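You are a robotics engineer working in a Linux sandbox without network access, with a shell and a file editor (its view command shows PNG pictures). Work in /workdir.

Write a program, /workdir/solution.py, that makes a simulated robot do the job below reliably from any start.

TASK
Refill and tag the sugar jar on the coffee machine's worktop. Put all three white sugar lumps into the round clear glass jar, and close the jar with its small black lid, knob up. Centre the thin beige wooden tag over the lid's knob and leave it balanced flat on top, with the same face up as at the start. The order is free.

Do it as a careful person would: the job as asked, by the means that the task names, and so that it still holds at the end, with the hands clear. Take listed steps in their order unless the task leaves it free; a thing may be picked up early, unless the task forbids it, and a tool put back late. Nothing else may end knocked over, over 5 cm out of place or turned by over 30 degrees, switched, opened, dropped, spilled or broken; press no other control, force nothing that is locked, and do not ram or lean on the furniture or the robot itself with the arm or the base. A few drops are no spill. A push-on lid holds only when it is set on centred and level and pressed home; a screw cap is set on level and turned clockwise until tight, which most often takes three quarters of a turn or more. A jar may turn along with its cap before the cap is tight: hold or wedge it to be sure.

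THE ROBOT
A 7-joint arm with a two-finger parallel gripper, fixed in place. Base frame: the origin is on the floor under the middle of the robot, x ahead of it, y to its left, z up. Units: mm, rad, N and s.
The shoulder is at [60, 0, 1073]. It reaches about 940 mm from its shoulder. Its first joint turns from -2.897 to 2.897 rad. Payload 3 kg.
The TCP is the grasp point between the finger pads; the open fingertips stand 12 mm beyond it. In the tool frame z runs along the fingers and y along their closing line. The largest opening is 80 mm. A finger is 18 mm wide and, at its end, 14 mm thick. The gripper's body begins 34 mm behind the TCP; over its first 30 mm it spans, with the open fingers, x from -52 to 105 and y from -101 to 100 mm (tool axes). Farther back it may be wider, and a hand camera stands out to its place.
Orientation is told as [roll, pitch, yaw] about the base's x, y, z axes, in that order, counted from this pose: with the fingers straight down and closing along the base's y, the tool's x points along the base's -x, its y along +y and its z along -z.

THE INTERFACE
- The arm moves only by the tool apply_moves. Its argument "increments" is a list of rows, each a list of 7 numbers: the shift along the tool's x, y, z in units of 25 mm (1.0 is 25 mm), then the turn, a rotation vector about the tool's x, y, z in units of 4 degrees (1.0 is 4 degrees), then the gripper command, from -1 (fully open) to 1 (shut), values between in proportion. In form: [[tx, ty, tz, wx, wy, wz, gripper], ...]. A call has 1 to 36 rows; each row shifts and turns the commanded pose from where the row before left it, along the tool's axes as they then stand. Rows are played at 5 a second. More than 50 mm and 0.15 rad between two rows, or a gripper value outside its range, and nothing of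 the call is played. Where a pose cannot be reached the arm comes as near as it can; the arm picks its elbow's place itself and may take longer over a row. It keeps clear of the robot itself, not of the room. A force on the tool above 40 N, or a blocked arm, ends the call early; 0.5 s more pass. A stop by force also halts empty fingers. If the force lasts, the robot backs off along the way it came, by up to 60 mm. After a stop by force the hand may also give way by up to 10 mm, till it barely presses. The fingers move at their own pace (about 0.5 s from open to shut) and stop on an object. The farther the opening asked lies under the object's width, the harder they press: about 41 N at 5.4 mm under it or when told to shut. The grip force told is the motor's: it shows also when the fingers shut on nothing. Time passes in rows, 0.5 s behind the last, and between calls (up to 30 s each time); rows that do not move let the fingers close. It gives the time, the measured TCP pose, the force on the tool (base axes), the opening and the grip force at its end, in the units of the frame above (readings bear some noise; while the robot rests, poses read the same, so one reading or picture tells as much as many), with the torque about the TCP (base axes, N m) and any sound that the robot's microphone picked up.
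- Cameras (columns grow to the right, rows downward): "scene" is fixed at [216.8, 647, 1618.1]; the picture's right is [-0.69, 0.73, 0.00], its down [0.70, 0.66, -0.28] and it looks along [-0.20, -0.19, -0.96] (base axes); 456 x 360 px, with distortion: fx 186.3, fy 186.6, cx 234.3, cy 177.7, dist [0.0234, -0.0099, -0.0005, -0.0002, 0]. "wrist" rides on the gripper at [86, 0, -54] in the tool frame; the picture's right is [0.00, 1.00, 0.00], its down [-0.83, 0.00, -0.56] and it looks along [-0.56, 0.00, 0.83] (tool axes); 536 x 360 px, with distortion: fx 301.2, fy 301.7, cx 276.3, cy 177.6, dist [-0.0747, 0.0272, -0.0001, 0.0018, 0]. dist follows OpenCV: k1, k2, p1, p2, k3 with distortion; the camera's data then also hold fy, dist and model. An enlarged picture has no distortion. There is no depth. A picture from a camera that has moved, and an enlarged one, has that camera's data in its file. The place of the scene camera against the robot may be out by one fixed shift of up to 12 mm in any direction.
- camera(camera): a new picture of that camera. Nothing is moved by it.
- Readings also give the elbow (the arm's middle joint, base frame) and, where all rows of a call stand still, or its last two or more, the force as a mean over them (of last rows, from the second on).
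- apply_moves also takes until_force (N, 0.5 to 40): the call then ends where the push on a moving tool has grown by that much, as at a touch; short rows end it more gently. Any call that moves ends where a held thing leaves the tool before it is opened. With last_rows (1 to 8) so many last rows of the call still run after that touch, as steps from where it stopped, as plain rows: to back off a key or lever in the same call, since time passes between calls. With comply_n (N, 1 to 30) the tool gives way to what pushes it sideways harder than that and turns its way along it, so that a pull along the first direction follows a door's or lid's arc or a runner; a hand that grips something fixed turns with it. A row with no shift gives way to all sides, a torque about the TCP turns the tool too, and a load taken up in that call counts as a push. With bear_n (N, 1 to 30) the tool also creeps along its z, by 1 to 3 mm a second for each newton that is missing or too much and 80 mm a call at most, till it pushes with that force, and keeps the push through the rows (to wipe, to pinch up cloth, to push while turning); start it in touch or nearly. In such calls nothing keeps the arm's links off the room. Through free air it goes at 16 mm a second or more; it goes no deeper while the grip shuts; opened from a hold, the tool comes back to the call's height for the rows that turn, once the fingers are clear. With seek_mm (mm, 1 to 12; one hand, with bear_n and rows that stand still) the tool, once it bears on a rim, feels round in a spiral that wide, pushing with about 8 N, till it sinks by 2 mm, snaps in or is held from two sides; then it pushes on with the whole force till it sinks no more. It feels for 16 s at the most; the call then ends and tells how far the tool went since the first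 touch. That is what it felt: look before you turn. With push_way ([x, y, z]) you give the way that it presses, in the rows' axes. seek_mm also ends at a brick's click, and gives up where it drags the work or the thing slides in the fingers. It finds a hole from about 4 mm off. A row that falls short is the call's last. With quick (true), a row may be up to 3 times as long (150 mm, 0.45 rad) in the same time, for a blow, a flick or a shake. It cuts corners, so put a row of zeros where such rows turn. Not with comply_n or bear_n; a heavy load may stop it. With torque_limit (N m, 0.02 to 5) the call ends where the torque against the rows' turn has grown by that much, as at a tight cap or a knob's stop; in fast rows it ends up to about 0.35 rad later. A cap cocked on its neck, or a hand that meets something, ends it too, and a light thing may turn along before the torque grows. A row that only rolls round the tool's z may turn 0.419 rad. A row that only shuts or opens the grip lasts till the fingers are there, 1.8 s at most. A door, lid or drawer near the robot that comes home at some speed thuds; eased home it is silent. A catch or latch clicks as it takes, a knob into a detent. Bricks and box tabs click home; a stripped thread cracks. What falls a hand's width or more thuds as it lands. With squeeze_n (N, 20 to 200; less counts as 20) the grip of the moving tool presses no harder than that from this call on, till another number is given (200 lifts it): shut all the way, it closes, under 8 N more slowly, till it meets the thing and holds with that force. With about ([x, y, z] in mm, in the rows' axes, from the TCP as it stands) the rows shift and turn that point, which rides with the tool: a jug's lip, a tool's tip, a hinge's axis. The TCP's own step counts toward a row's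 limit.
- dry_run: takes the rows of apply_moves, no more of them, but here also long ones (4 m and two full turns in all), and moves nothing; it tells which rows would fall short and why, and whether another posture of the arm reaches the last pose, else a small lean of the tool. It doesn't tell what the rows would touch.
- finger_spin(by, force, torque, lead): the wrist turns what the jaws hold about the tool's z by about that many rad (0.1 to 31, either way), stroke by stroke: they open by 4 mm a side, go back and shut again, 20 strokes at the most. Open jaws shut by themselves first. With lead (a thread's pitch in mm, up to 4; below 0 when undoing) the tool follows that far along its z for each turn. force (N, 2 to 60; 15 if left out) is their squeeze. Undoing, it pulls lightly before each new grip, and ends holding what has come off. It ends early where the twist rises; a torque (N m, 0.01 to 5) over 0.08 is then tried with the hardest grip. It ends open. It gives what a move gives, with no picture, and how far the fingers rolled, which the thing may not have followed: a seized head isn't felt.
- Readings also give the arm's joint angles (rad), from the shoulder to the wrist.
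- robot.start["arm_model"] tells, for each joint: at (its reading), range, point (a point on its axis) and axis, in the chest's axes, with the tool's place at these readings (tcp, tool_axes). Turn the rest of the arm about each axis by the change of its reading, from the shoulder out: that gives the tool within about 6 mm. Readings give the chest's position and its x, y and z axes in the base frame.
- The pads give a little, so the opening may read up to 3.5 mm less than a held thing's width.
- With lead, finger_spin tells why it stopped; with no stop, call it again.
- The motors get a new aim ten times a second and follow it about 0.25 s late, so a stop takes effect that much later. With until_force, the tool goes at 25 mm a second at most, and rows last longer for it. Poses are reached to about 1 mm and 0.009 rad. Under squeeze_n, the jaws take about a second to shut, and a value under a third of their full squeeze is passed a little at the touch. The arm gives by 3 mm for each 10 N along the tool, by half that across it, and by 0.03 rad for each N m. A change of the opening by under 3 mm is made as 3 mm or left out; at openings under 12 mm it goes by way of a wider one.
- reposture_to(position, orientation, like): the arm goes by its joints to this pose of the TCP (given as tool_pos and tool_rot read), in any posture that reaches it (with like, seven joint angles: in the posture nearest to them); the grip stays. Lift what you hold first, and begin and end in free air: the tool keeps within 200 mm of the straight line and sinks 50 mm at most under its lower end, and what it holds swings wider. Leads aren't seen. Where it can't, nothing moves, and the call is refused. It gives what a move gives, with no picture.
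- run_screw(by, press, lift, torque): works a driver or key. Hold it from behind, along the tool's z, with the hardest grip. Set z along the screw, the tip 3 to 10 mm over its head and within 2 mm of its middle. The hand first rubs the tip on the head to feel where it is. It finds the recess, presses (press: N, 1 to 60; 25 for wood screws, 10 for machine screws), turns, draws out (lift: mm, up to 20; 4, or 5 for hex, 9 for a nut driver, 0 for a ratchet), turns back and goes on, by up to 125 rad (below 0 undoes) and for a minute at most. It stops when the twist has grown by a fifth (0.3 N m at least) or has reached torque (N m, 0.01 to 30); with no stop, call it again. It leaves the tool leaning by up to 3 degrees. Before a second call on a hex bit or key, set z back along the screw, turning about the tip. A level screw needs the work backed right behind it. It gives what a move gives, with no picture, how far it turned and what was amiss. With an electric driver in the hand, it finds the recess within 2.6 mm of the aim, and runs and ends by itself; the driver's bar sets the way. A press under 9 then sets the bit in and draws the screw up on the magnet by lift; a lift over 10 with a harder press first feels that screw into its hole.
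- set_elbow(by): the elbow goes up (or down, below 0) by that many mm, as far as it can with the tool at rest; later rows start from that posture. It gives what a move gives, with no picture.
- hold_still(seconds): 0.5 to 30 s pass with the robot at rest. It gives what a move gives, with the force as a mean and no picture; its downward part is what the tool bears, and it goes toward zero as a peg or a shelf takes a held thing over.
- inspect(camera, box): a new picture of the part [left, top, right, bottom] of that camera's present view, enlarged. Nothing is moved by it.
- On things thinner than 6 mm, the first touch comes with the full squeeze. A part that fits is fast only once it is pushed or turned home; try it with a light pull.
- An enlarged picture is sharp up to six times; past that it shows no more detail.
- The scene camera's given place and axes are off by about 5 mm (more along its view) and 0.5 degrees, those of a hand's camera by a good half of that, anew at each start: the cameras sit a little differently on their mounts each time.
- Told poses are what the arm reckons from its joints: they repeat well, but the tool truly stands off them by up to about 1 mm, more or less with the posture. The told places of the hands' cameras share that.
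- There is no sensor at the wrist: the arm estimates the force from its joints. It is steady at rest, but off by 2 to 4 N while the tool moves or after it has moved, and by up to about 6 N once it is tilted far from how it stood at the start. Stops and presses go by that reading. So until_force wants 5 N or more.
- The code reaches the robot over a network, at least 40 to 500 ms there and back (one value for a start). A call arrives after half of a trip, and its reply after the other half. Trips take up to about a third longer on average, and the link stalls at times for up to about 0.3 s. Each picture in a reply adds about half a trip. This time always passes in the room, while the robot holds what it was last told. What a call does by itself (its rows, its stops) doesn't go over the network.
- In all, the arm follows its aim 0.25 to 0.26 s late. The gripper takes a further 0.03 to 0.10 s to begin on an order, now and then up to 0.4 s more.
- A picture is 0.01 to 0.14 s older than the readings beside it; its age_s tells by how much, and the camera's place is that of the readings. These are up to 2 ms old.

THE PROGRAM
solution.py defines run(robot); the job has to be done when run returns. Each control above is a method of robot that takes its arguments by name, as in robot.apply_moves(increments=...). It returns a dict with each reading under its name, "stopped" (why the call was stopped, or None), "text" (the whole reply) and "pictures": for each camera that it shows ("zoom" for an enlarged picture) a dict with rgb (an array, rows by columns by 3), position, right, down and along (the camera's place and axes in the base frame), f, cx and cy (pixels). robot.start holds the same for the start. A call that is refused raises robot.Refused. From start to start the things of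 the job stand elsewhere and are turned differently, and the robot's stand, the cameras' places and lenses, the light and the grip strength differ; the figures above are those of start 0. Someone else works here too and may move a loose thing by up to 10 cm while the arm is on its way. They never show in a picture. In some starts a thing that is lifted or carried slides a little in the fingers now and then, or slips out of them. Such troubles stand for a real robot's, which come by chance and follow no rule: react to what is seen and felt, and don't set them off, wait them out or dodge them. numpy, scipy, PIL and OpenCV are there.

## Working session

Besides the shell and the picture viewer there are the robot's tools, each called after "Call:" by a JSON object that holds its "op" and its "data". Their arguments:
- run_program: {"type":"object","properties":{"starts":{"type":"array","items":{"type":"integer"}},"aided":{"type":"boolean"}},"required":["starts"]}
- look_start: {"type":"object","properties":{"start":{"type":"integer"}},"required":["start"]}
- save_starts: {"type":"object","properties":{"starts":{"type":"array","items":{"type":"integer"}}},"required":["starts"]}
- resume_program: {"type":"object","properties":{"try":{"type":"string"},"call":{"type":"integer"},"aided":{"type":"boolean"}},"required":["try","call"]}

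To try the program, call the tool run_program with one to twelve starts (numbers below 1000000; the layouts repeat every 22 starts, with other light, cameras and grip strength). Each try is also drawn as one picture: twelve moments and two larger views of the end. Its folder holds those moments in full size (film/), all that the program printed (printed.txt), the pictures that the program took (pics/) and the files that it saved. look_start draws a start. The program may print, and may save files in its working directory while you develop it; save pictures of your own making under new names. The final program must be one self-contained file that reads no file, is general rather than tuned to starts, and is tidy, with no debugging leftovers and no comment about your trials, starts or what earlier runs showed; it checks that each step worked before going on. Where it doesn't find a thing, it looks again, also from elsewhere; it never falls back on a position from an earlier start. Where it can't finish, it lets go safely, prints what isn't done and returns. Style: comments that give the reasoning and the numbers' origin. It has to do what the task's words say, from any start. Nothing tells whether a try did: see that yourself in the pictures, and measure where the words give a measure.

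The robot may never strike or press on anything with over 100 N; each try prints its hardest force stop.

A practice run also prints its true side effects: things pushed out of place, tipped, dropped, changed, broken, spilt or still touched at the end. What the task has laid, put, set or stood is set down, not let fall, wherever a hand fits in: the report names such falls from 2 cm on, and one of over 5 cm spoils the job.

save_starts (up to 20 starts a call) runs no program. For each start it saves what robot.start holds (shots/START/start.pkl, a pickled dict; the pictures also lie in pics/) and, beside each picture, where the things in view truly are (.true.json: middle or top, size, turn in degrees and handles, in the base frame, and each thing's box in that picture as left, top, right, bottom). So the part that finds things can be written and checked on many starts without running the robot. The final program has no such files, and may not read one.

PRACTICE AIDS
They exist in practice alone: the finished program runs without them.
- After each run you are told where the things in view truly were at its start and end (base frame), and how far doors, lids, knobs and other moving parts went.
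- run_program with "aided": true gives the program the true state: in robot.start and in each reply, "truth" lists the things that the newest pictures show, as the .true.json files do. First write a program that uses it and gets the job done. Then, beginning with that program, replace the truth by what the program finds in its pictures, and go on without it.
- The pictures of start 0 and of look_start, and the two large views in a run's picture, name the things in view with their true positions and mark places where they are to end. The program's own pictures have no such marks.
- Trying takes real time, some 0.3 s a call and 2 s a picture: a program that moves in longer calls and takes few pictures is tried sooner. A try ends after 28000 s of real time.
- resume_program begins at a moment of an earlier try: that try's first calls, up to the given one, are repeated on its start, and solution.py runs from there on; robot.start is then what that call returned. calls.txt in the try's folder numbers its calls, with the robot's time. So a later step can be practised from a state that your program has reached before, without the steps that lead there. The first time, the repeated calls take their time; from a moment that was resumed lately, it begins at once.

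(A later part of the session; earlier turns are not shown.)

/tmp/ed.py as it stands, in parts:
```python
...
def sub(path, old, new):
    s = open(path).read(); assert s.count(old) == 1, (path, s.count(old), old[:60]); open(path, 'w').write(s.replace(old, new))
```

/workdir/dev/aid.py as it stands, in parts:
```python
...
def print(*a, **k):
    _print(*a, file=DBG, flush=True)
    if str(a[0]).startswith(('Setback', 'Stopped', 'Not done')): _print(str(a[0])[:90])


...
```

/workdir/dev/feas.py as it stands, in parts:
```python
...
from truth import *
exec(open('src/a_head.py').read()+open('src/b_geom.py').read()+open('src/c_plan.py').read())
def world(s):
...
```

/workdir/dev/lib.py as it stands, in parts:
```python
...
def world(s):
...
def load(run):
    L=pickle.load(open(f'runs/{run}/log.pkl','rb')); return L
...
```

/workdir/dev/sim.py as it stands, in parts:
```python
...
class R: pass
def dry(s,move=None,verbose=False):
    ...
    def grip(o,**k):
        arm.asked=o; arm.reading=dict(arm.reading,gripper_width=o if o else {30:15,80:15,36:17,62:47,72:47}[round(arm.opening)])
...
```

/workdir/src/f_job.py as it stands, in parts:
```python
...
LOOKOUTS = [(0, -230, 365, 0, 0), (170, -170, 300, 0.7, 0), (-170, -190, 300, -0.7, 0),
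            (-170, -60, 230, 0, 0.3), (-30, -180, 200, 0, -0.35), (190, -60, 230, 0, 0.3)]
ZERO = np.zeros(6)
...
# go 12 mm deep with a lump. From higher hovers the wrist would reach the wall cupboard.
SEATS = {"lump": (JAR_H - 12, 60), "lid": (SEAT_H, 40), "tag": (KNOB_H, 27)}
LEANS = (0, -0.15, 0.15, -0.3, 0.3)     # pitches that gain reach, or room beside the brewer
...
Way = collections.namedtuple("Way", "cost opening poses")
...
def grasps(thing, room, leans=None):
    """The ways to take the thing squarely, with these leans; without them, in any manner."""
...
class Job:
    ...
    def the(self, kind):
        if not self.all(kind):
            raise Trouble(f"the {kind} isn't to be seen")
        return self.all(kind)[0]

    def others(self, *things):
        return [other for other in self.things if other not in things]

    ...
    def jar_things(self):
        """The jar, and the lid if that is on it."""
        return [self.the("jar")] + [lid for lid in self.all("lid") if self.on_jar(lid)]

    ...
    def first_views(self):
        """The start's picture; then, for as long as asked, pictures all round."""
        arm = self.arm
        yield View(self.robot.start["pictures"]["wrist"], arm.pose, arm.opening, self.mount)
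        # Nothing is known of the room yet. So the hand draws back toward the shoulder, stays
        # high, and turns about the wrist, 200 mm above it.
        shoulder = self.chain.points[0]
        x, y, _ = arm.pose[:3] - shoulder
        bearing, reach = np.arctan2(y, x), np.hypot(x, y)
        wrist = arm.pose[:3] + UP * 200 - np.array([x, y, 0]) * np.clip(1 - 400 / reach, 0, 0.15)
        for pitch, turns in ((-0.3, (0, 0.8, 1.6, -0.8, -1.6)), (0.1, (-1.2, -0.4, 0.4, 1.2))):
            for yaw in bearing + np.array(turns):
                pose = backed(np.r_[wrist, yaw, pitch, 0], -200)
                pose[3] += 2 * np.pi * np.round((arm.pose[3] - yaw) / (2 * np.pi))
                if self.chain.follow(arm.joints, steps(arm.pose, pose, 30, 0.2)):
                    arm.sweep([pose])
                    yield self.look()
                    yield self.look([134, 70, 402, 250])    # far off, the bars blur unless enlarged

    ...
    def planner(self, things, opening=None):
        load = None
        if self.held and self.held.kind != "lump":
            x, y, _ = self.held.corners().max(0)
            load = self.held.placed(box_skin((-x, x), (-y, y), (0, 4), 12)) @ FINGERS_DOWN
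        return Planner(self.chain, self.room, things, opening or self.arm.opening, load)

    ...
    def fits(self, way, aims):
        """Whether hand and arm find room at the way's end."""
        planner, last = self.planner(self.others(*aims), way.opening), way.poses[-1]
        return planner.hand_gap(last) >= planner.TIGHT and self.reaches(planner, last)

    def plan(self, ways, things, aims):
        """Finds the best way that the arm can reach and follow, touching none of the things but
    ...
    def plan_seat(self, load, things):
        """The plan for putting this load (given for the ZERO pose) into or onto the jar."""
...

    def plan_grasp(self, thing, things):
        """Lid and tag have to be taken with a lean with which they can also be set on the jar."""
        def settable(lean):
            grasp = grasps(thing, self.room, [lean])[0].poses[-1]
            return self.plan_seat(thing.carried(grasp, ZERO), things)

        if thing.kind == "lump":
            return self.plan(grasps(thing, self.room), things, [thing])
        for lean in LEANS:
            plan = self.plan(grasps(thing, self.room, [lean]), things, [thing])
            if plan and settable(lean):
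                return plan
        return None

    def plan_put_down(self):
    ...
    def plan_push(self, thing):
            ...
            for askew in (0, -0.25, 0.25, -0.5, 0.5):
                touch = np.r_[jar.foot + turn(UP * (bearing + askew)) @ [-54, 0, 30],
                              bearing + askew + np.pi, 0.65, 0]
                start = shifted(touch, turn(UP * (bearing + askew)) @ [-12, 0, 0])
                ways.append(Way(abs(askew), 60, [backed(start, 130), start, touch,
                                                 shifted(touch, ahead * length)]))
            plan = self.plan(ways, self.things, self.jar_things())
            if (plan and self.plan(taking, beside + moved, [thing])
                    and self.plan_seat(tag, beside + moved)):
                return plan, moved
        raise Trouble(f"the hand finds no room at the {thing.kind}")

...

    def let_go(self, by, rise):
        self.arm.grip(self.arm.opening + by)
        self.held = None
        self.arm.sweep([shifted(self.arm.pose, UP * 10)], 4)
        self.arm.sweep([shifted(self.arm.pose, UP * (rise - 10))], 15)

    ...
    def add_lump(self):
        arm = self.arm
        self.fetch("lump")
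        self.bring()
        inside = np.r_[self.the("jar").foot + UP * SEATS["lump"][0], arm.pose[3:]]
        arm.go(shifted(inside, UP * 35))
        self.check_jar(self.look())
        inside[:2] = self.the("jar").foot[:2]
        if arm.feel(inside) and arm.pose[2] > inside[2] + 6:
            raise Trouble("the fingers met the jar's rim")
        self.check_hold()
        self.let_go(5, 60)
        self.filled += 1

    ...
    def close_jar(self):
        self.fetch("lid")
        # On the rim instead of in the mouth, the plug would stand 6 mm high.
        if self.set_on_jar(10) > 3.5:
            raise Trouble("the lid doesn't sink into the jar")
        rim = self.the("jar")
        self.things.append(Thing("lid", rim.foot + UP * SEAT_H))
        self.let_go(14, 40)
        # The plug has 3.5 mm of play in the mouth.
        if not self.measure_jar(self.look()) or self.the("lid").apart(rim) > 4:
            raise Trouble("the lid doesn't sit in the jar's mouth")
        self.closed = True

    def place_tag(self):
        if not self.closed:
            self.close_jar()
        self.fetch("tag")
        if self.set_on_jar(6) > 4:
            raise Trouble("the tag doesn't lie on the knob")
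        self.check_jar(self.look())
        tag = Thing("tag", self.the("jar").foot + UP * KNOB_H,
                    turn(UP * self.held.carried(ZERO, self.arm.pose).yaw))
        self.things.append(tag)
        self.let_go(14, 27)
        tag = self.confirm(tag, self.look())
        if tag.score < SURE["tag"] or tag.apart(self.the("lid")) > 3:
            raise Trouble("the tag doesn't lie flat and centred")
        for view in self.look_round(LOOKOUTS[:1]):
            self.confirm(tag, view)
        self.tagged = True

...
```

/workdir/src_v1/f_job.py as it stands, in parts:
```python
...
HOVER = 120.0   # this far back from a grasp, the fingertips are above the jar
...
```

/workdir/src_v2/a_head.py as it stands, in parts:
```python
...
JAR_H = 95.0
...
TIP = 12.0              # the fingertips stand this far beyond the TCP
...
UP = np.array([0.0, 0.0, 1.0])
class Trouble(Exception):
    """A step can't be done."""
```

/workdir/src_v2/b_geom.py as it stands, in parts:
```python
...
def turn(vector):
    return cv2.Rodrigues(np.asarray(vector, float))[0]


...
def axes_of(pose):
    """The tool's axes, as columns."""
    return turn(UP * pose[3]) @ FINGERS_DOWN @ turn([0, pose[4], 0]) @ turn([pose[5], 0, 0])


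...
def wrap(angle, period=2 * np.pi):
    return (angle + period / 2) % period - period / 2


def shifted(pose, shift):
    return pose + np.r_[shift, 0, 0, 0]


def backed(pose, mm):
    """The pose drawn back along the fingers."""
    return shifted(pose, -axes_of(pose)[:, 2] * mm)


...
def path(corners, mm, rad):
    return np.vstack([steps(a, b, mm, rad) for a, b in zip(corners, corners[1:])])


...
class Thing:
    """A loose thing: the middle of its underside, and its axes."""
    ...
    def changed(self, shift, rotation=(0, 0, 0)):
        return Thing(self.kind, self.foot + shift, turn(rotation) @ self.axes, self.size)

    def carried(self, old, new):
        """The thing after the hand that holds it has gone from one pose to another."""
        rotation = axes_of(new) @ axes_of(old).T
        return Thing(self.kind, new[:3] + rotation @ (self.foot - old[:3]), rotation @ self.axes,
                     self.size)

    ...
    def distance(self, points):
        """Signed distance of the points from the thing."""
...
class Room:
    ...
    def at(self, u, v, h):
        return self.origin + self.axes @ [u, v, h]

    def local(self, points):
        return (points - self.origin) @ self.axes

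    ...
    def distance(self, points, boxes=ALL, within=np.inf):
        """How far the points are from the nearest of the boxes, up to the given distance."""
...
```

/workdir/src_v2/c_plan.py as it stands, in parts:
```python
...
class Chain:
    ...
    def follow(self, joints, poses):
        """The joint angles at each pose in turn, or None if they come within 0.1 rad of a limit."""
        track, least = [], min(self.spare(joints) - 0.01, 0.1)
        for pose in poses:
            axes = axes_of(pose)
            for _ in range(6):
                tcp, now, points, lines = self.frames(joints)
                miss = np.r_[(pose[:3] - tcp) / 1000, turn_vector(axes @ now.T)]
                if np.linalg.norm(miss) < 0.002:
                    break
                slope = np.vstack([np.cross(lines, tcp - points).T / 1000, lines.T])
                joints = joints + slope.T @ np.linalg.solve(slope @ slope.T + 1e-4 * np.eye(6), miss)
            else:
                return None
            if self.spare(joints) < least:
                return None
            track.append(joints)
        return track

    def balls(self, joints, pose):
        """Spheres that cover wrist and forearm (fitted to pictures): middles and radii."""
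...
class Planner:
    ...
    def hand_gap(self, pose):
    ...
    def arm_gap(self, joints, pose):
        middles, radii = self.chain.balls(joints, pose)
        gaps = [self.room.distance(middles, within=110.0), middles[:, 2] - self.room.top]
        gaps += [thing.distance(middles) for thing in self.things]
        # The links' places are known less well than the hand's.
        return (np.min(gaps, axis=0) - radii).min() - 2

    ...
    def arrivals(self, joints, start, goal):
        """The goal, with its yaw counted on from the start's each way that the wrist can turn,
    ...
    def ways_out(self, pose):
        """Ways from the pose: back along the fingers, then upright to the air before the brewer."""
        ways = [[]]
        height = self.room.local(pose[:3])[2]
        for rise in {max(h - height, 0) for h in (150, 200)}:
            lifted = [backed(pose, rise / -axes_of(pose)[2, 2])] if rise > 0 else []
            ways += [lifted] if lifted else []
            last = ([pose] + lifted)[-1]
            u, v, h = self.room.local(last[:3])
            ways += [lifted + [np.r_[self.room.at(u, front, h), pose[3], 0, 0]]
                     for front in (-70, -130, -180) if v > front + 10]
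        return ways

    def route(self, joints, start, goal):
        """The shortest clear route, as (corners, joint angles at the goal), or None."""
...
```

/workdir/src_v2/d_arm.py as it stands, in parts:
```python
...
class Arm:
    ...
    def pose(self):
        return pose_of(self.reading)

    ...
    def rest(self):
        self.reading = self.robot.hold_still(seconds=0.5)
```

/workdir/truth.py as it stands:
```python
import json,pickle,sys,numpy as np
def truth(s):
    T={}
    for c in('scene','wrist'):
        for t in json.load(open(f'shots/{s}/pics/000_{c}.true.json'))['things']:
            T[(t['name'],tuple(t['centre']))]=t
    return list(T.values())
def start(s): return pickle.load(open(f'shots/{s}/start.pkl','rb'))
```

```bash
cd /workdir && cat dev/sim.py dev/t27.py dev/aid.py; cat /tmp/ed.py; cat mk.sh
```

```text
# kinematic dry run of the whole job with true places instead of pictures
exec(open('dev/lib.py').read())
class R: pass
def dry(s,move=None,verbose=False):
    room,T=world(s); r=R(); r.start=start(s); j=Job(r); j.room=room; arm=j.arm; log=[]
    if move: move(room,T)
    W=list(T); j.things=list(T)
    def jump(corners):
        tr=j.chain.follow(arm.joints,path([arm.pose,*corners],20,.15))
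        if tr is None: raise Trouble('SIM joints')
        p=corners[-1]
        arm.reading=dict(arm.reading,**{'joint angles':tr[-1],'tool_pos':p[:3],'tool_rot':[-p[5],p[4],wrap(p[3])]})
    arm.sweep=lambda c,mm=0: jump(c); arm.rest=lambda: None; j.look=lambda: None
    def feel(p,force=7,mm=3):
        if force in (10,6): p=shifted(p,UP*8)
        if force==15:
            log.append(f'PUSH {room.local(j.the("jar").foot)[:2].round()}')
        jump([arm.near(p)]); return force in (10,6)
    arm.feel=feel
    def grip(o,**k):
        arm.asked=o; arm.reading=dict(arm.reading,gripper_width=o if o else {30:15,80:15,36:17,62:47,72:47}[round(arm.opening)])
    arm.grip=grip
    j.take_stock=lambda v: None; j.confirm=lambda t,v: (setattr(t,'score',1),t)[1]; j.mind_jar=lambda v: None; j.measure_jar=lambda v: True; j.check_jar=lambda v: None; j.measure_held=lambda v: None
    ap=j.approach
    def approach(pl):
        w=ap(pl); p=w.poses[-1]; sl=len(w.poses)>3 and w.opening!=60
        log.append(f"{'>' if j.held else {30:'L',80:'RAKE',36:'lid',62:'tag',60:'push',72:'TAG'}[w.opening]}{'/'*int(sl)}{np.degrees([wrap(p[3]-room.facing),p[4],p[5]]).round().astype(int).tolist()}".replace(' ','').replace(',0]',']')); return w
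    def reposture(like):
        q=j.chain.follow(np.array(like),[arm.pose]); log.append('RE' if q else 'REFAIL')
        if q: arm.reading=dict(arm.reading,**{'joint angles':q[0]})
    arm.reposture=reposture
    j.approach=approach
    pd=j.put_down
    def put_down():
        h=j.held; g=arm.grip; log.append('draw')
        def gr(o,**k):
            t=h.carried(ZERO,arm.pose); t.foot[2]=room.top; t.axes=turn(UP*t.yaw); j.things.append(t); g(o)
        arm.grip=gr
        try: pd()
        finally: arm.grip=g
    j.put_down=put_down
    t0=time.time(); n=len(j.look_round(LOOKOUTS)); ok=True
    try: j.fill_jar(); j.close_jar(); j.place_tag(); log.append('end h %.0f'%room.local(arm.pose[:3])[2])
    except Trouble as e: log.append('FAIL '+str(e)); ok=False
    if verbose or not ok: print(s,n,' '.join(log),f'{time.time()-t0:.0f}s',flush=True)
    return ok,j
if __name__=='__main__':
    for s in [int(x) for x in sys.argv[1:]] or range(22): dry(s,verbose=True)
import sys; A=sys.argv[1:]; sys.argv=sys.argv[:1]; __name__='x'
exec(open('dev/sim.py').read())
Job.make_room=lambda *a: (_ for _ in ()).throw(Trouble('needs room'))
ok,j=dry(6); self=j; thing=j.the('lump')
room, jar, beside = self.room, self.the("jar"), self.others(*self.jar_things())
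t0=time.time(); taking = [way for way in grasps(thing, room) if self.fits(way, [thing, *self.jar_things()])]
print(len(taking),time.time()-t0)
for w in taking[:60]: print((w.opening,*np.degrees([wrap(w.poses[-1][3]-room.facing),*w.poses[-1][4:]]).round().astype(int).tolist()),end=' ')
print()
tag = Thing("tag", -UP * TIP)
for length in (30,45,60,70,95):
  for b in range(75,200,15):
    bearing=room.yaw+np.radians(b); ahead = turn(UP * bearing)[:, 0]
    moved = [part.changed(ahead * length) for part in self.jar_things()]
    ways=[]
    for askew in (0, -0.25, 0.25, -0.5, 0.5):
        touch = np.r_[jar.foot + turn(UP * (bearing + askew)) @ [-54, 0, 30], bearing + askew + np.pi, 0.65, 0]
        st = shifted(touch, turn(UP * (bearing + askew)) @ [-12, 0, 0])
        ways.append(Way(abs(askew), 60, [backed(st, 130), st, touch, shifted(touch, ahead * length)]))
    p=self.plan(ways, self.things, self.jar_things()); g=self.plan(taking, beside + moved, [thing]); s=self.plan_seat(tag, beside + moved)
    print(length,b,room.local(moved[0].foot)[:2].round(),'push',p and p[1].cost,'grasp',g and (g[1].opening,np.degrees([wrap(g[1].poses[-1][3]-room.facing),*g[1].poses[-1][4:]]).round()),'seat',bool(s))


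# ======================= development logging (not part of the final program)
import pickle, time, traceback
np.set_printoptions(precision=1, suppress=True, linewidth=200)
LOG = []
KIND = {'sugar lump': 'lump', 'sugar lump jar': 'jar', 'wooden jar tag': 'tag', 'sugar jar lid': 'lid'}
STATE = {}
DBG = open('dbg.txt', 'w')
_print = print
def print(*a, **k):
    _print(*a, file=DBG, flush=True)
    if str(a[0]).startswith(('Setback', 'Stopped', 'Not done')): _print(str(a[0])[:90])


class Spy:
    def __init__(s, r): s.r = r; s.start = r.start; s.Refused = r.Refused; s.truth = None; s.n = 0
    def __getattr__(s, name):
        def call(**kw):
            out = getattr(s.r, name)(**kw); s.n += 1
            if name in ('camera', 'inspect'): s.truth = out.get('truth'); s.pic = list(out['pictures'].values())[0]
            elif out.get('stopped') or 'heard' in out['text']:
                print(f'  [{s.n}] stop:', str(out.get('stopped'))[:70], out['tool_pos'], 'w', out['gripper_width'], [l for l in out['text'].split('\n') if 'heard' in l])
            return out
        return call


def show(t, room): return f"{t.kind}{room.local(t.foot)} y{np.degrees(wrap(t.yaw - room.yaw)):.0f} t{np.degrees(t.tilt):.1f} s{t.score:.2f}"
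def true_things(T):
    T = T['things'] if isinstance(T, dict) else T
    return [(KIND[t['name']], np.array([*t['centre'][:2], t['foot_top_z'][0]]), t['yaw'], t['tilt']) for t in T or [] if t['name'] in KIND]
def err(job, t):
    c = [x for x in true_things(job.robot.truth) if x[0] == t.kind]
    if not c: return ''
    x = min(c, key=lambda x: np.linalg.norm(x[1] - t.foot))
    return f" err{t.foot - x[1]} truetilt {x[3]}"


_look = Job.look
def look(self, box=None):
    v = _look(self, box)
    import inspect as I
    who = '/'.join(f.function for f in I.stack()[1:6] if f.function not in ('wrapped', 'work', 'run', '_run'))
    LOG.append(dict(tag=who, pic=v.picture, rd={k: x for k, x in self.arm.reading.items() if k != 'pictures'}, truth=self.robot.truth, mount=self.mount,
                    room=self.room and (self.room.origin.copy(), self.room.yaw), call=self.robot.n, closed=self.closed,
                    things=[(t.kind, t.foot, t.axes, t.size) for t in self.things], held=self.held and (self.held.kind, self.held.foot, self.held.axes, self.held.size)))
    for k, p, yaw, tilt in true_things(self.robot.truth):
        old = STATE.setdefault(k, [])
        if not any(np.linalg.norm(p - o) < 2.5 for o in old):
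            if old and not (self.held and self.held.kind == k and np.linalg.norm(p - v.pose[:3]) < 60) and (k != 'lump' or len(old) >= 3):
                print(f'  TRUTH new place: {k} {self.room.local(p)} tilt {tilt} (look {len(LOG) - 1})')
            old.append(p)
        if self.held and self.held.kind == k and np.linalg.norm(p - v.pose[:3]) < 60:
            print(f'  TRUTH in hand: {k} {(p - v.pose[:3]) @ axes_of(v.pose)} tilt {tilt} w {self.arm.opening} (look {len(LOG) - 1})')
    return v
Job.look = look


def spy(name, after):
    f = getattr(Job, name)
    def wrapped(self, *a, **k):
        out = f(self, *a, **k)
        print(f'[{self.robot.n}|{len(LOG) - 1}|{self.arm.reading["time_s"]:.0f}s] {name}:', after(self, out, *a))
        return out
    setattr(Job, name, wrapped)


def posetxt(j, p): return None if p is None else f"{j.room.local(p[:3])} {np.degrees([wrap(p[3] - j.room.facing), p[4], p[5]])}"
spy('take_stock', lambda j, o, *a: '; '.join(show(t, j.room) for t in j.things))
spy('find_room', lambda j, o: f"{j.room.origin} {np.degrees(j.room.yaw):.2f} mount {j.mount[:3]} {np.degrees(j.mount[3:]).round(2).tolist()}")
spy('confirm', lambda j, o, *a: show(o, j.room) + err(j, o))
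spy('approach', lambda j, o, *a: posetxt(j, o.poses[-1]) + f' open {o.opening} q3 {j.arm.joints[2]:.2f}')
spy('take', lambda j, o, t, p: f"{t.kind} w {j.arm.opening}")
spy('measure_jar', lambda j, o, *a: f"{o} " + show(j.jar_things()[-1], j.room) + err(j, j.jar_things()[-1]))
spy('seek_jar', lambda j, o, *a: show(j.jar_things()[-1], j.room) + err(j, j.jar_things()[-1]))
spy('measure_held', lambda j, o, v: f"{j.held.foot @ FINGERS_DOWN} tilt {np.degrees(j.held.tilt):.1f} s{j.held.score:.2f}" + err(j, j.held.carried(ZERO, v.pose)))
spy('make_room', lambda j, o, *a: '')
_rep = Arm.reposture
def reposture(self, like):
    p = self.pose; _rep(self, like); print('reposture', np.round(like, 2).tolist(), self.joints.tolist(), self.pose - p, self.reading.get('stopped'))
Arm.reposture = reposture
spy('put_down', lambda j, o, *a: '')
_match = match_held_lid
def match_held_lid(lid, view):
    f = _match(lid, view); print('   match', (f.foot - lid.foot) @ axes_of(view.pose), f'{np.degrees(turn_vector(f.axes @ lid.axes.T) @ axes_of(view.pose))} {f.score:.2f}'); return f
spy('set_on_jar', lambda j, o, *a: f"{o:.1f}")
def show_truth(robot): return ''
_run = run
def run(robot):
    try: _run(Spy(robot))
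    except Exception: print(traceback.format_exc()); _print('EXCEPTION')
    finally: pickle.dump(LOG, open('log.pkl', 'wb')); print('cpu', time.process_time()); print('END', show_truth(robot))
import re
def sub(path, old, new):
    s = open(path).read(); assert s.count(old) == 1, (path, s.count(old), old[:60]); open(path, 'w').write(s.replace(old, new))
#!/bin/bash
cd /workdir; if [ "$1" = final ]; then cat src/*.py > solution.py; else cat src/*.py dev/aid.py > solution.py; fi; python3 -m py_compile solution.py
```

Call:
{"op": "look_start", "data": {"start": 6}}

```text
time_s: 0.0
tool_pos: [410.7, 167.8, 1253.8]
tool_rot: [0.0, 0.0, 0.002]
ft_force: [0.0, 0.0, 0.0]
ft_torque: [0.0, 0.0, 0.0]
gripper_width: 79.9
gripper_force: 0.0
joint angles: [0.323, -0.522, 0.091, 2.115, 0.045, 1.546, 0.4]
elbow: [-24.1, -20.2, 1388.1]
chest position: [-0.0, -0.1, 1072.9]
chest axes: [[1.0, 0.0004, 0.0], [-0.0004, 1.0, 0.0], [0.0, 0.0, 1.0]]
pictures: runs/012_start6/pics/000_scene.png, runs/012_start6/pics/000_wrist.png
```

View /workdir/runs/012_start6/pics/000_scene.png

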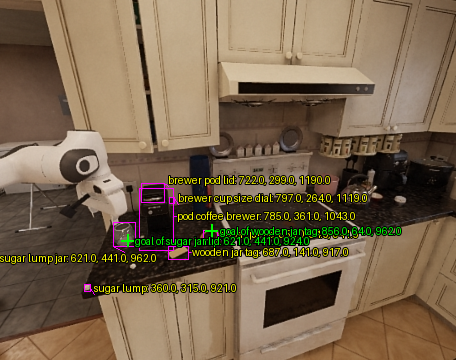

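View /workdir/runs/012_start6/pics/000_wrist.png

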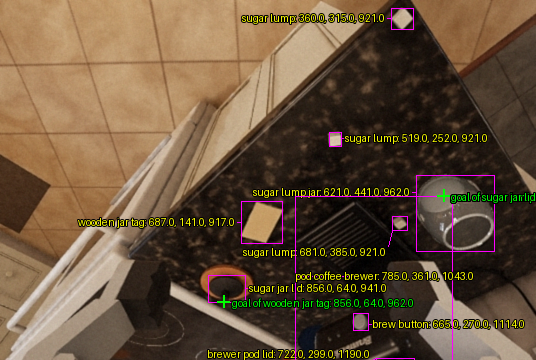

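```bash
cd /workdir && cat dev/lib.py && python3 - <<'E'
import sys; sys.argv=['x']
exec(open('dev/lib.py').read())
for s in range(22):
    room,T=world(s)
    print(s, room.local(np.array([0,0,915.]))[:2].round(), [(t.kind[0:2], *room.local(t.foot)[:2].round().astype(int).tolist()) for t in T if t.kind in('jar','lump','tag')])
E
```

```text
import sys,time,pickle,glob; sys.path.insert(0,'dev'); sys.path.insert(0,'.')
from truth import *
exec(''.join(open(f).read() for f in sorted(glob.glob('src/*.py'))))
np.set_printoptions(precision=2,suppress=True,linewidth=200)
KIND={'sugar lump':'lump','sugar lump jar':'jar','wooden jar tag':'tag','sugar jar lid':'lid'}
def tthings(T):
    T=T['things'] if isinstance(T,dict) else T
    return [Thing(KIND[t['name']],[*t['centre'][:2],t['foot_top_z'][0]],turn(UP*np.radians(t['yaw']))) for t in T if t['name'] in KIND]
def world(s):
    T=[]
    for k in (s%22,s%22+22):
        try:
            for n in tthings(truth(k)):
                if not any(o.kind==n.kind and o.apart(n)<4 for o in T): T.append(n)
        except FileNotFoundError: pass
    lid=[t for t in T if t.kind=='lid'][0]
    room=Room(np.r_[lid.foot[:2],915]+lid.axes@[-260,0,0],lid.yaw)
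    return room,T+[Thing('coaster',[*lid.foot[:2],915])]
def load(run):
    L=pickle.load(open(f'runs/{run}/log.pkl','rb')); return L
def mkview(l,mount=None): return View(l['pic'],pose_of(l['rd']),l['rd']['gripper_width'],l['mount'] if mount is None else mount)
def lroom(l): return Room(*l['room'])
def mkview(l,mount=None): return View(l['pic'],pose_of(l['rd']),l['rd']['gripper_width'],mount)
def recal(L):
    S=[l for l in L if 'find_room' in l['tag'] and 'look_round' in l['tag']]
    V=[mkview(l) for l in S]; room=lroom(L[-1]); room.origin[2]=915
    m,room.origin[2]=calibrate(V,room); room,_=find_grille(V,room,90,np.arange(-.03,.03,.003),.5); return m,room,V
def nearest(l,t):
    c=[x for x in tthings(l['truth']) if x.kind==t.kind]; return min(c,key=lambda x:x.apart(t)) if c else None
0 [  50. -650.] [('lu', -190, -87), ('ja', -229, 17), ('lu', 114, -13), ('lu', 304, -146), ('ta', 139, -94)]
1 [  99. -650.] [('lu', -273, -33), ('ja', -180, -82), ('lu', -156, 27), ('lu', 8, -104), ('ta', 102, -75)]
2 [  -0. -650.] [('lu', -5, -53), ('ja', -201, -75), ('lu', 21, -102), ('lu', 150, 113), ('ta', 149, -150)]
3 [  -0. -700.] [('lu', -190, 61), ('ja', -113, -96), ('lu', 102, -125), ('lu', 121, -170), ('ta', 214, -141)]
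4 [  50. -750.] [('lu', 112, 13), ('ja', -181, -139), ('lu', -109, 11), ('lu', 95, -106), ('ta', 242, -103)]
5 [  50. -750.] [('lu', 123, -144), ('ja', -196, -122), ('lu', 170, -110), ('lu', -94, -8), ('ta', 140, -30)]
6 [-300. -651.] [('lu', -268, -173), ('ja', -173, 100), ('lu', -91, 103), ('lu', -111, -105), ('ta', 86, -65)]
7 [ 100. -750.] [('ja', -191, -86), ('lu', 115, -13), ('lu', 31, -66), ('ta', 217, -163), ('lu', -94, -71)]
8 [ 150. -600.] [('lu', -112, -129), ('ja', -155, 32), ('lu', -124, -166), ('lu', 188, 103), ('ta', 129, -83)]
9 [  50. -750.] [('lu', 58, -167), ('ja', -246, 15), ('lu', 9, -161), ('lu', 144, 18), ('ta', 211, -112)]
10 [  50. -750.] [('lu', -222, 49), ('ja', -176, -96), ('lu', -54, -74), ('lu', 41, -123), ('ta', 208, -145)]
11 [  50. -699.] [('ja', -12, -128), ('lu', -127, 71), ('lu', -159, -164), ('ta', 204, -128), ('lu', -260, -168)]
12 [  50. -699.] [('lu', -142, -11), ('ja', -209, -141), ('lu', 114, -161), ('lu', -118, 47), ('ta', 141, -18)]
13 [ 100. -700.] [('lu', -192, 95), ('ja', -153, -79), ('lu', 73, -74), ('lu', 168, 92), ('ta', 158, -154)]
14 [  99. -650.] [('lu', -154, -138), ('ja', -243, -122), ('lu', -30, -171), ('lu', 263, -122), ('ta', 133, -88)]
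15 [  50. -750.] [('lu', -70, -26), ('ja', -177, 6), ('lu', 167, -38), ('lu', 257, -122), ('ta', 138, -128)]
16 [  -0. -750.] [('lu', -93, -170), ('ja', -234, -44), ('lu', 150, -165), ('lu', 282, -128), ('ta', 207, -139)]
17 [  50. -699.] [('lu', 11, -95), ('ja', -233, -107), ('lu', -169, 57), ('lu', 136, -156), ('ta', 148, -25)]
18 [  51. -700.] [('lu', 130, -157), ('ja', -193, -79), ('lu', -60, -147), ('lu', 97, -168), ('ta', 42, -101)]
19 [  51. -700.] [('lu', 27, -127), ('ja', -223, 28), ('lu', -21, -69), ('lu', -79, -148), ('ta', 119, -82)]
20 [ 100. -700.] [('lu', -89, -57), ('ja', -178, -147), ('lu', 1, -72), ('lu', -28, -167), ('ta', 194, -158)]
21 [  50. -650.] [('lu', 139, -156), ('ja', -181, 7), ('lu', -246, -165), ('lu', 113, 83), ('ta', 145, -19)]
```

```bash
cd /workdir && cat > dev/t28.py <<'E'
import sys; A=sys.argv[1:]; sys.argv=sys.argv[:1]; __name__='x'
exec(open('dev/sim.py').read())
Job.make_room=lambda *a: (_ for _ in ()).throw(Trouble('needs room'))
ok,j=dry(6); self=j; thing=j.the('lump')
room, jar, beside = self.room, self.the("jar"), self.others(*self.jar_things())
print('shoulder',room.local(j.chain.points[0]))
taking = [way for way in grasps(thing, room) if self.fits(way, [thing, *self.jar_things()])]
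def heldof(kind,lean):
    t=self.the(kind); g=grasps(t,room,[lean])[0].poses[-1]; return t.carried(g,ZERO)
for length in (45,50,55,60,65,70,80):
  for b in (90,100,105,110,115,120):
    bearing=room.yaw+np.radians(b); ahead = turn(UP * bearing)[:, 0]
    moved = [part.changed(ahead * length) for part in self.jar_things()]
    ways=[]
    for askew in (0, -0.25, 0.25, -0.5, 0.5):
        touch = np.r_[jar.foot + turn(UP * (bearing + askew)) @ [-54, 0, 30], bearing + askew + np.pi, 0.65, 0]
        st = shifted(touch, turn(UP * (bearing + askew)) @ [-12, 0, 0])
        ways.append(Way(abs(askew), 60, [backed(st, 130), st, touch, shifted(touch, ahead * length)]))
    p=self.plan(ways, self.things, self.jar_things())
    if not p: print(length,b,'no push'); continue
    g=self.plan(taking, beside + moved, [thing])
    s=[[int(bool(self.plan_seat(heldof(k,l), beside + moved))) for l in LEANS] for k in ('lid','tag')] if g else None
    print(length,b,room.local(moved[0].foot)[:2].round(),'push',p and p[1].cost,'grasp',g and (g[1].opening,np.degrees([wrap(g[1].poses[-1][3]-room.facing),*g[1].poses[-1][4:]]).round()),'seat',s,flush=True)
E
time python3 dev/t28.py
```

```text
6 5 L[-36,0] >[-68,0] L[5,0] >[-68,0] FAIL needs room 3s
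shoulder [-257.53 -608.18  157.9 ]
45 90 [-173.  145.] push 0.25 grasp None seat None
45 100 [-181.  145.] push 0.25 grasp None seat None
45 105 [-184.  144.] push 0.5 grasp None seat None
45 110 [-188.  143.] push 0.5 grasp None seat None
45 115 no push
45 120 no push
50 90 [-173.  150.] push 0.25 grasp None seat None
50 100 [-181.  150.] push 0.25 grasp None seat None
50 105 [-186.  149.] push 0.5 grasp None seat None
50 110 [-190.  147.] push 0.5 grasp None seat None
50 115 no push
50 120 no push
55 90 [-173.  155.] push 0.25 grasp None seat None
55 100 [-182.  155.] push 0.25 grasp None seat None
55 105 [-187.  154.] push 0.5 grasp None seat None
55 110 [-192.  152.] push 0.5 grasp (80, array([-90., -17.,   0.])) seat [[1, 1, 1, 1, 1], [1, 1, 1, 1, 1]]
55 115 no push
55 120 no push
60 90 [-173.  160.] push 0.25 grasp None seat None
60 100 [-183.  159.] push 0.25 grasp None seat None
60 105 [-188.  158.] push 0.5 grasp None seat None
60 110 [-193.  157.] push 0.5 grasp (80, array([-90., -17.,   0.])) seat [[1, 1, 1, 1, 1], [1, 1, 1, 1, 1]]
60 115 no push
60 120 no push
65 90 [-173.  165.] push 0.25 grasp None seat None
65 100 [-184.  164.] push 0.25 grasp (80, array([-101.,  -17.,    0.])) seat [[0, 1, 1, 1, 1], [0, 1, 1, 1, 1]]
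65 105 [-190.  163.] push 0.5 grasp (80, array([-101.,  -17.,    0.])) seat [[1, 1, 1, 1, 1], [0, 1, 1, 1, 1]]
65 110 [-195.  161.] push 0.5 grasp (80, array([-90., -17.,   0.])) seat [[1, 1, 1, 1, 1], [1, 1, 1, 1, 1]]
65 115 no push
65 120 no push
70 90 [-173.  170.] push 0.25 grasp None seat None
70 100 [-185.  169.] push 0.25 grasp (80, array([-101.,  -17.,    0.])) seat [[0, 1, 1, 1, 1], [0, 1, 1, 1, 1]]
70 105 [-191.  168.] push 0.5 grasp (30, array([-90., -17.,  -6.])) seat [[0, 1, 1, 1, 1], [0, 1, 1, 1, 1]]
70 110 [-197.  166.] push 0.5 grasp (30, array([-90., -17.,  -6.])) seat [[0, 1, 1, 1, 1], [0, 1, 1, 1, 1]]
70 115 no push
70 120 no push
80 90 [-173.  180.] push 0.25 grasp None seat None
80 100 [-187.  179.] push 0.25 grasp (80, array([-101.,  -17.,    0.])) seat [[0, 1, 0, 1, 1], [0, 1, 0, 1, 1]]
80 105 [-193.  178.] push 0.5 grasp (30, array([-90., -17.,   0.])) seat [[0, 1, 0, 1, 1], [0, 1, 0, 1, 1]]
80 110 [-200.  176.] push 0.5 grasp (30, array([-90., -17.,   0.])) seat [[0, 1, 0, 1, 1], [0, 1, 1, 1, 1]]
80 115 no push
80 120 no push
real	0m52.904s
user	0m52.924s
sys	0m0.040s
```

```bash
cd /workdir && cp -r src src_v3 && python3 - <<'E'
exec(open('/tmp/ed.py').read())
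f='src/f_job.py'
sub(f,'''    def plan_grasp(self, thing, things):
        """Lid and tag have to be taken with a lean with which they can also be set on the jar."""
        def settable(lean):
            grasp = grasps(thing, self.room, [lean])[0].poses[-1]
            return self.plan_seat(thing.carried(grasp, ZERO), things)

        if thing.kind == "lump":
            return self.plan(grasps(thing, self.room), things, [thing])
        for lean in LEANS:
            plan = self.plan(grasps(thing, self.room, [lean]), things, [thing])
            if plan and settable(lean):
                return plan
        return None
''','''    def settable(self, thing, lean, things):
        """Whether the thing, taken with this lean, can be set on the jar."""
        grasp = grasps(thing, self.room, [lean])[0].poses[-1]
        return self.plan_seat(thing.carried(grasp, ZERO), things) is not None

    def plan_grasp(self, thing, things):
        if thing.kind == "lump":
            return self.plan(grasps(thing, self.room), things, [thing])
        for lean in LEANS:
            plan = self.plan(grasps(thing, self.room, [lean]), things, [thing])
            if plan and self.settable(thing, lean, things):
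                return plan
        return None
''')
sub(f,'''        tag = Thing("tag", -UP * TIP)
''','''        tag = Thing("tag", room.origin)
''')
sub(f,'''                    and self.plan_seat(tag, beside + moved)):
''','''                    and any(self.settable(tag, lean, beside + moved) for lean in LEANS)):
''')
E
python3 dev/sim.py 6 28
```

```text
6 5 L[-36,0] >[-68,0] L[5,0] >[-68,0] push[168,37] PUSH [-193.  167.] PUSH [-193.  167.] RAKE[-90,-17] >[0,0] FAIL the hand finds no room at the lid 126s
28 5 RE L[-36,0] >[-68,0] L[5,0] >[-68,0] push[168,37] PUSH [-193.  167.] PUSH [-193.  167.] RAKE[-101,-17] >[0,0] FAIL the hand finds no room at the lid 128s
```

```bash
cd /workdir && cat > dev/t29.py <<'E'
import sys; A=sys.argv[1:]; sys.argv=sys.argv[:1]; __name__='x'
exec(open('dev/sim.py').read())
mr=Job.make_room
def make_room(self,t):
    if t.kind=='lid': raise Trouble('needs room')
    t0=time.time(); mr(self,t); print('push plan',time.time()-t0)
Job.make_room=make_room
ok,j=dry(6); self=j
pickle.dump((j.arm.reading['joint angles'],j.arm.reading['tool_pos'],j.arm.reading['tool_rot'],[(t.kind,t.foot,t.axes,t.size) for t in j.things]),open('/tmp/s6.pkl','wb'))
room=j.room; lid=j.the('lid')
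print(j.arm.joints, room.local(j.arm.pose[:3]), j.arm.pose[3:])
for lean in np.linspace(-.7,.7,15):
    ws=grasps(lid,room,[lean]); f=[w for w in ws if j.fits(w,[lid])]
    p=j.plan(ws,j.things,[lid]); print(round(lean,2),len(f),bool(p),j.settable(lid,lean,j.things))
E
time python3 dev/t29.py
```

```text
push plan 2.080839157104492
6 5 L[-36,0] >[-68,0] L[5,0] >[-68,0] push[168,37] PUSH [-193.  167.] PUSH [-193.  167.] RAKE[-90,-17] >[0,0] FAIL needs room 105s
[ 0.5   0.98  0.53  0.66 -0.44  1.57  0.03] [-193.19  167.36  143.  ] [0.79 0.   0.  ]
-0.7 4 False True
-0.6 4 False True
-0.5 5 False True
-0.4 4 False True
-0.3 4 False True
-0.2 4 False True
-0.1 5 False True
0.0 11 False False
0.1 5 False False
0.2 4 False False
0.3 4 False False
0.4 4 False False
0.5 4 False False
0.6 3 False False
0.7 4 False False
real	3m24.988s
user	3m24.954s
sys	0m0.040s
```

```bash
cd /workdir && cat > dev/t30.py <<'E'
import sys; A=sys.argv[1:]; sys.argv=sys.argv[:1]; __name__='x'
exec(open('dev/sim.py').read())
room,T=world(6); r=R(); r.start=start(6); j=Job(r); j.room=room
q,p,rot,th=pickle.load(open('/tmp/s6.pkl','rb')); j.things=[Thing(*t) for t in th]
j.arm.reading=dict(j.arm.reading,**{'joint angles':q,'tool_pos':p,'tool_rot':rot,'gripper_width':20})
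P=j.planner(j.things); s=j.arm.pose
print('start gaps',P.hand_gap(s),P.arm_gap(np.array(q),s))
for out in P.ways_out(s):
    if not out: continue
    poses=path([s,*out],20,.15); tr=j.chain.follow(np.array(q),poses)
    print([room.local(o[:3]).round().tolist() for o in out], tr is not None and np.round([P.hand_gap(p) for p in poses]), tr is not None and np.round([P.arm_gap(a,p) for a,p in zip(tr,poses)]))
for u,v,h,yaw,pitch in LOOKOUTS:
    pose=np.r_[room.at(u,v,h),room.facing+yaw,pitch,0]
    print((u,v,h),len(list(P.arrivals(np.array(q),s,pose))),bool(P.route(np.array(q),s,pose)))
E
time python3 dev/t30.py
```

```text
start gaps 25.18608169438069 28.0
[[-193.0, 167.0, 200.0]] False False
[[-193.0, 167.0, 200.0], [-193.0, -70.0, 200.0]] False False
[[-193.0, 167.0, 200.0], [-193.0, -130.0, 200.0]] False False
[[-193.0, 167.0, 200.0], [-193.0, -180.0, 200.0]] False False
[[-193.0, 167.0, 150.0]] False False
[[-193.0, 167.0, 150.0], [-193.0, -70.0, 150.0]] False False
[[-193.0, 167.0, 150.0], [-193.0, -130.0, 150.0]] False False
[[-193.0, 167.0, 150.0], [-193.0, -180.0, 150.0]] False False
(0, -230, 365) 1 False
(170, -170, 300) 1 False
(-170, -190, 300) 1 False
(-170, -60, 230) 1 False
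(-30, -180, 200) 1 False
(190, -60, 230) 0 False
real	0m0.615s
user	0m0.640s
sys	0m0.052s
```

```bash
cd /workdir && python3 - <<'E'
exec(open('/tmp/ed.py').read())
f='src/c_plan.py'
sub(f,'''        """The joint angles at each pose in turn, or None if they come within 0.1 rad of a limit."""
        track, least = [], min(self.spare(joints) - 0.01, 0.1)
''','''        """The joint angles at each pose in turn, or None if they come within 0.1 rad of a limit.
        To get away from where it is already that tight, the arm may use up the rest."""
        track, spare = [], self.spare(joints)
        least = min(np.clip(spare - 0.1, 0, 0.1), spare - 0.01)
''')
sub(f,'''        for rise in {max(h - height, 0) for h in (150, 200)}:
            lifted = [backed(pose, rise / -axes_of(pose)[2, 2])] if rise > 0 else []
''','''        for rise in {max(h - height, 0) for h in (HOVER, 200)}:
            lifted = [backed(pose, rise / -axes_of(pose)[2, 2])] if rise > 2 else []
''')
f='src/f_job.py'
sub(f,'''SEATS = {"lump": (JAR_H - 12, 60),''','''SEATS = {"lump": (JAR_H - 12, 65),''')
sub(f,'''    def let_go(self, by, rise):
        self.arm.grip(self.arm.opening + by)
''','''    def let_go(self, by):
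        rise = SEATS[self.held.kind][1]
        self.arm.grip(self.arm.opening + by)
''')
sub(f,'self.let_go(5, 60)','self.let_go(5)')
sub(f,'self.let_go(14, 40)','self.let_go(14)')
sub(f,'self.let_go(14, 27)','self.let_go(14)')
E
time python3 dev/sim.py 6 28; cat dev/mc.py
```

```text
6 5 L[-36,0] >[-68,0] L[5,0] >[-68,0] push[168,37] PUSH [-193.  167.] PUSH [-193.  167.] RAKE[-90,-17] >[0,0] lid[0,-17] >[0,-17] RE tag/[-66,-17] >[0,-17] end h 365 13s
28 5 RE L[-36,0] >[-68,0] L[5,0] >[-68,0] push[168,37] PUSH [-193.  167.] PUSH [-193.  167.] RAKE[-101,-17] >[0,0] RE lid[0,-17] >[0,-17] tag/[-66,-9] FAIL the hand finds no room 13s
import sys; A=sys.argv[1:]; sys.argv=sys.argv[:1]; __name__='x'
exec(open('dev/sim.py').read())
def rim(t):
    if t.kind=='jar': return t.placed(circle(JAR_R,2))
    if t.kind=='lid': return t.placed(circle(LID_R,2))
    x,y,_=t.size/2; return t.placed(box_skin((-x,x),(-y,y),(2,2.1),8))
def free(room,t,T,gap):
    p=rim(t)
    return room.inset(p).min()>(gap-5) and room.distance(p).min()>gap and all(o.distance(p).min()>gap and t.distance(o.foot+UP*2)>0 for o in T)
def scenario(s,mode,kind,rng):
    """displace one thing; lumps are gone when lid or tag are concerned"""
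    def move(room,T):
        jar=[t for t in T if t.kind=='jar'][0]
        if kind in('lid','tag'): T[:]=[t for t in T if t.kind!='lump']
        c=[t for t in T if t.kind==kind]; t=c[rng.integers(len(c))]; T.remove(t)
        if kind=='lump' and s==6: T[:]=[t for t in T if t.kind!='lump']
        for _ in range(999):
            a=turn(UP*rng.uniform(0,7))[:,0]
            if mode=='moved': n=t.changed(a*rng.uniform(40,100)); gap=10
            else: n=Thing(kind,jar.foot+a*rng.uniform(55,150),turn(UP*rng.uniform(0,7))); gap=1
            n.foot[2]=room.top
            if free(room,n,T,gap): break
        else: n=t
        T.append(n); move.info=f'{kind} at {room.local(n.foot)[:2].round()} yaw {np.degrees(wrap(n.yaw-room.yaw,np.pi)):.0f} jar {room.local(jar.foot)[:2].round()} base {room.local(np.array([60,0,915.]))[:2].round()}'
    return move
if A:
  for case in A[2:]:
    mode,kind=case.split(':'); bad=n=0; t0=time.time()
    for k in range(int(A[1])):
        s=k%22
        if s==6 and kind=='jar': continue
        mv=scenario(s,mode,kind,np.random.default_rng(k))
        if A[0]=='direct': Job.make_room=lambda *a: (_ for _ in ()).throw(Trouble('needs room'))
        import io,contextlib; f=io.StringIO()
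        with contextlib.redirect_stdout(f): ok,j=dry(s,mv,verbose=True)
        n+=1; bad+=not ok
        if not ok or 'PUSH' in f.getvalue() or 'draw' in f.getvalue(): print('  ',k,mv.info,'|',f.getvalue().strip()[-90:],flush=True)
    print(case,bad,'of',n,f'{time.time()-t0:.0f}s',flush=True)
real	0m26.410s
user	0m26.475s
sys	0m0.020s
```

```bash
cd /workdir && python3 - <<'E'
exec(open('/tmp/ed.py').read())
f='src/f_job.py'
sub(f,'''        """Whether the thing, taken with this lean, can be set on the jar."""
        grasp = grasps(thing, self.room, [lean])[0].poses[-1]
''','''        """Whether the thing, taken with this lean, can be set on the jar. The arm will stand
        differently by then, so 10 mm of height are kept in hand."""
        grasp = shifted(grasps(thing, self.room, [lean])[0].poses[-1], UP * 10)
''')
E
(time python3 dev/sim.py 6 28 0 1 2 3 4 5 7 8 9 10) > /tmp/a.txt 2>&1 & (cd /workdir; time python3 dev/sim.py 11 12 13 14 15 16 17 18 19 20 21 ) > /tmp/b.txt 2>&1; wait; cat /tmp/a.txt /tmp/b.txt
```

```text
6 5 L[-36,0] >[-68,0] L[5,0] >[-68,0] push[168,37] PUSH [-193.  167.] PUSH [-193.  167.] RAKE[-90,-17] >[0,0] lid[0,-17] >[0,-17] RE TAG/[-66,0] draw >[0,0] TAG[0,0] draw >[0,0] TAG[0,0] draw >[0,0] FAIL the hand finds no room at the tag 18s
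28 5 RE L[-36,0] >[-68,0] L[5,0] >[-68,0] push[168,37] PUSH [-193.  167.] PUSH [-193.  167.] RAKE[-101,-17] >[0,0] RE lid[0,-17] >[0,-17] tag/[-66,-17] >[0,-17] end h 365 11s
0 6 L[-17,0] >[0,0] L[20,-6] >[0,0] L[-3,0] >[0,0] lid[0,0] >[0,0] tag[30,0] >[0,0] end h 365 2s
1 6 L[-122,-11] >[0,0] RE L/[-161,0] >[0,0] RE L[15,0] >[0,0] lid[0,0] >[0,0] tag[41,0] >[0,0] end h 365 2s
2 6 RE L[-9,-6] >[0,0] L[45,0] >[0,0] L/[-110,29] >[0,0] lid[0,0] >[0,0] tag[-82,0] >[0,0] end h 365 2s
3 6 L[-1,0] >[0,0] L[-18,0] >[0,0] L[29,0] >[0,0] lid[0,0] >[0,0] tag[-45,0] >[0,0] end h 365 2s
4 5 L[-85,-6] >[0,0] L[-19,0] >[0,0] L[33,-11] >[0,0] lid[0,0] >[0,0] tag[-73,0] >[0,0] end h 365 2s
5 5 L/[153,11] >[0,0] L[-36,0] >[0,0] L[-37,0] >[0,0] lid[0,0] >[0,0] tag[89,0] >[0,0] end h 365 2s
7 5 L[62,-23] >[0,0] L/[-41,0] >[0,0] L[41,-6] >[0,0] lid[0,0] >[0,0] tag[71,0] >[0,0] end h 365 1s
8 6 L[-46,0] >[-45,-9] L[-8,0] >[-45,-9] L/[-23,-23] >[-45,-9] lid[0,0] >[-68,0] tag[-15,0] >[-68,0] end h 365 3s
9 5 L[24,0] >[0,-9] L[-29,0] >[0,-9] L[48,-6] >[0,-9] lid[0,-9] >[0,-9] tag[58,-9] >[0,-9] end h 365 3s
10 5 L[106,11] >[0,0] L[-143,11] >[0,0] L[23,0] >[0,0] lid[0,0] >[0,0] tag[80,0] >[0,0] end h 365 2s

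real	0m48.459s
user	0m48.175s
sys	0m0.040s
11 6 L[-12,-6] >[0,0] L/[89,23] >[0,0] L[-32,0] >[0,0] lid[0,0] >[0,0] tag[43,0] >[0,0] end h 365 2s
12 6 L[-76,0] >[0,0] RE L[-58,-17] >[0,0] L[8,0] >[0,0] lid[0,0] >[0,0] tag/[-39,0] >[0,0] end h 365 2s
13 6 L[-12,-11] >[0,0] L[4,0] >[0,0] L[77,-23] >[0,0] lid[0,0] >[0,0] tag[72,0] >[0,0] end h 365 3s
14 6 L[54,-23] >[0,0] L[38,0] >[0,0] L[6,0] >[0,0] lid[0,0] >[0,0] tag[-61,0] >[0,0] end h 365 2s
15 5 L[15,-23] >[-45,0] L/[-40,0] >[-45,0] L[-28,0] >[-45,0] lid[0,0] >[-45,0] tag[-4,0] >[-45,0] end h 365 2s
16 6 L[-41,0] >[0,0] L[-90,0] >[0,0] L[-33,0] >[0,0] lid[0,0] >[0,0] tag[-10,0] >[0,0] end h 365 2s
17 6 L[-69,0] >[0,0] L[-2,0] >[0,0] L[-16,0] >[0,0] lid[0,0] >[0,0] tag/[-9,0] >[0,0] end h 365 1s
18 6 L[81,0] >[0,0] L[74,0] >[0,0] L[-31,0] >[0,0] lid[0,0] >[0,0] tag/[-93,0] >[0,0] end h 365 1s
19 6 L[12,0] >[0,0] L[-4,0] >[0,0] L[-1,0] >[0,0] lid[0,0] >[0,0] tag/[-52,0] >[0,0] end h 365 2s
20 6 RE L[107,6] >[0,0] L[-44,0] >[0,0] L[3,0] >[0,0] lid[0,0] >[0,0] tag[-62,0] >[0,0] end h 365 1s
21 6 RE L[-34,0] >[-22,0] L[-115,40] >[-22,0] L[4,0] >[-22,0] lid[0,0] >[-22,0] tag/[-19,0] >[-22,0] end h 365 3s

real	0m20.891s
user	0m20.772s
sys	0m0.048s
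```

```bash
cd /workdir && cat > dev/t30.py <<'E'
import sys; A=sys.argv[1:]; sys.argv=sys.argv[:1]; __name__='x'
exec(open('dev/sim.py').read())
room,T=world(6); r=R(); r.start=start(6); j=Job(r); j.room=room; j.things=T
P=j.planner([])
for q3 in (-1.2,-.8,-.4,0,.4,.8,1.2):
  home=np.r_[room.at(0,-260,300),room.facing,0,0]
  x,y,_=home[:3]-j.chain.points[0]
  q=j.chain.follow(np.array([np.arctan2(y,x)-q3*.3,-.3,q3,2.,0,1.7,1.]),path([j.arm.pose,home],30,.2)); 
  if q is None: continue
  q=q[-1]; out=[]
  for lean in (0,-.15,-.3,-.45):
    for yaw in (0,):
      e=np.r_[room.at(-193,167,164),room.facing+yaw,lean,0]
      tr=j.chain.follow(q,path([home,np.r_[room.at(-193,-130,164),room.facing+yaw,0,0],e],20,.15))
      if tr is None: out.append('reach'); continue
      m,rad=j.chain.balls(tr[-1],e); g=room.distance(m)-rad-2
      out.append(f'{g.min():.0f}(b{g.argmin()}) q4 {tr[-1][3]:.2f}')
  print(q.round(2),out)
E
time python3 dev/t30.py
```

```text
[ 0.96 -0.53 -0.64  2.11 -0.31  1.48 -0.36] ['reach', '13(b3) q4 1.05', '21(b3) q4 1.30', '36(b3) q4 1.48']
[ 0.68 -0.45 -0.43  2.11 -0.18  1.44 -0.47] ['reach', '13(b3) q4 1.05', '21(b3) q4 1.31', '36(b3) q4 1.49']
[ 0.41 -0.41 -0.21  2.12 -0.09  1.43 -0.56] ['reach', '13(b3) q4 1.07', '21(b3) q4 1.31', '36(b3) q4 1.49']
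[ 0.18 -0.4  -0.02  2.12 -0.01  1.42 -0.63] ['reach', '13(b3) q4 1.05', '21(b3) q4 1.31', '36(b3) q4 1.49']
[-0.   -0.4   0.12  2.12  0.05  1.43 -0.68] ['reach', '13(b3) q4 1.05', '21(b3) q4 1.31', '36(b3) q4 1.49']
[ 0.46 -0.42 -0.26  2.12 -0.11  1.43 -0.54] ['reach', '13(b3) q4 1.07', '21(b3) q4 1.31', '36(b3) q4 1.49']
real	0m0.463s
user	0m0.500s
sys	0m0.040s
```

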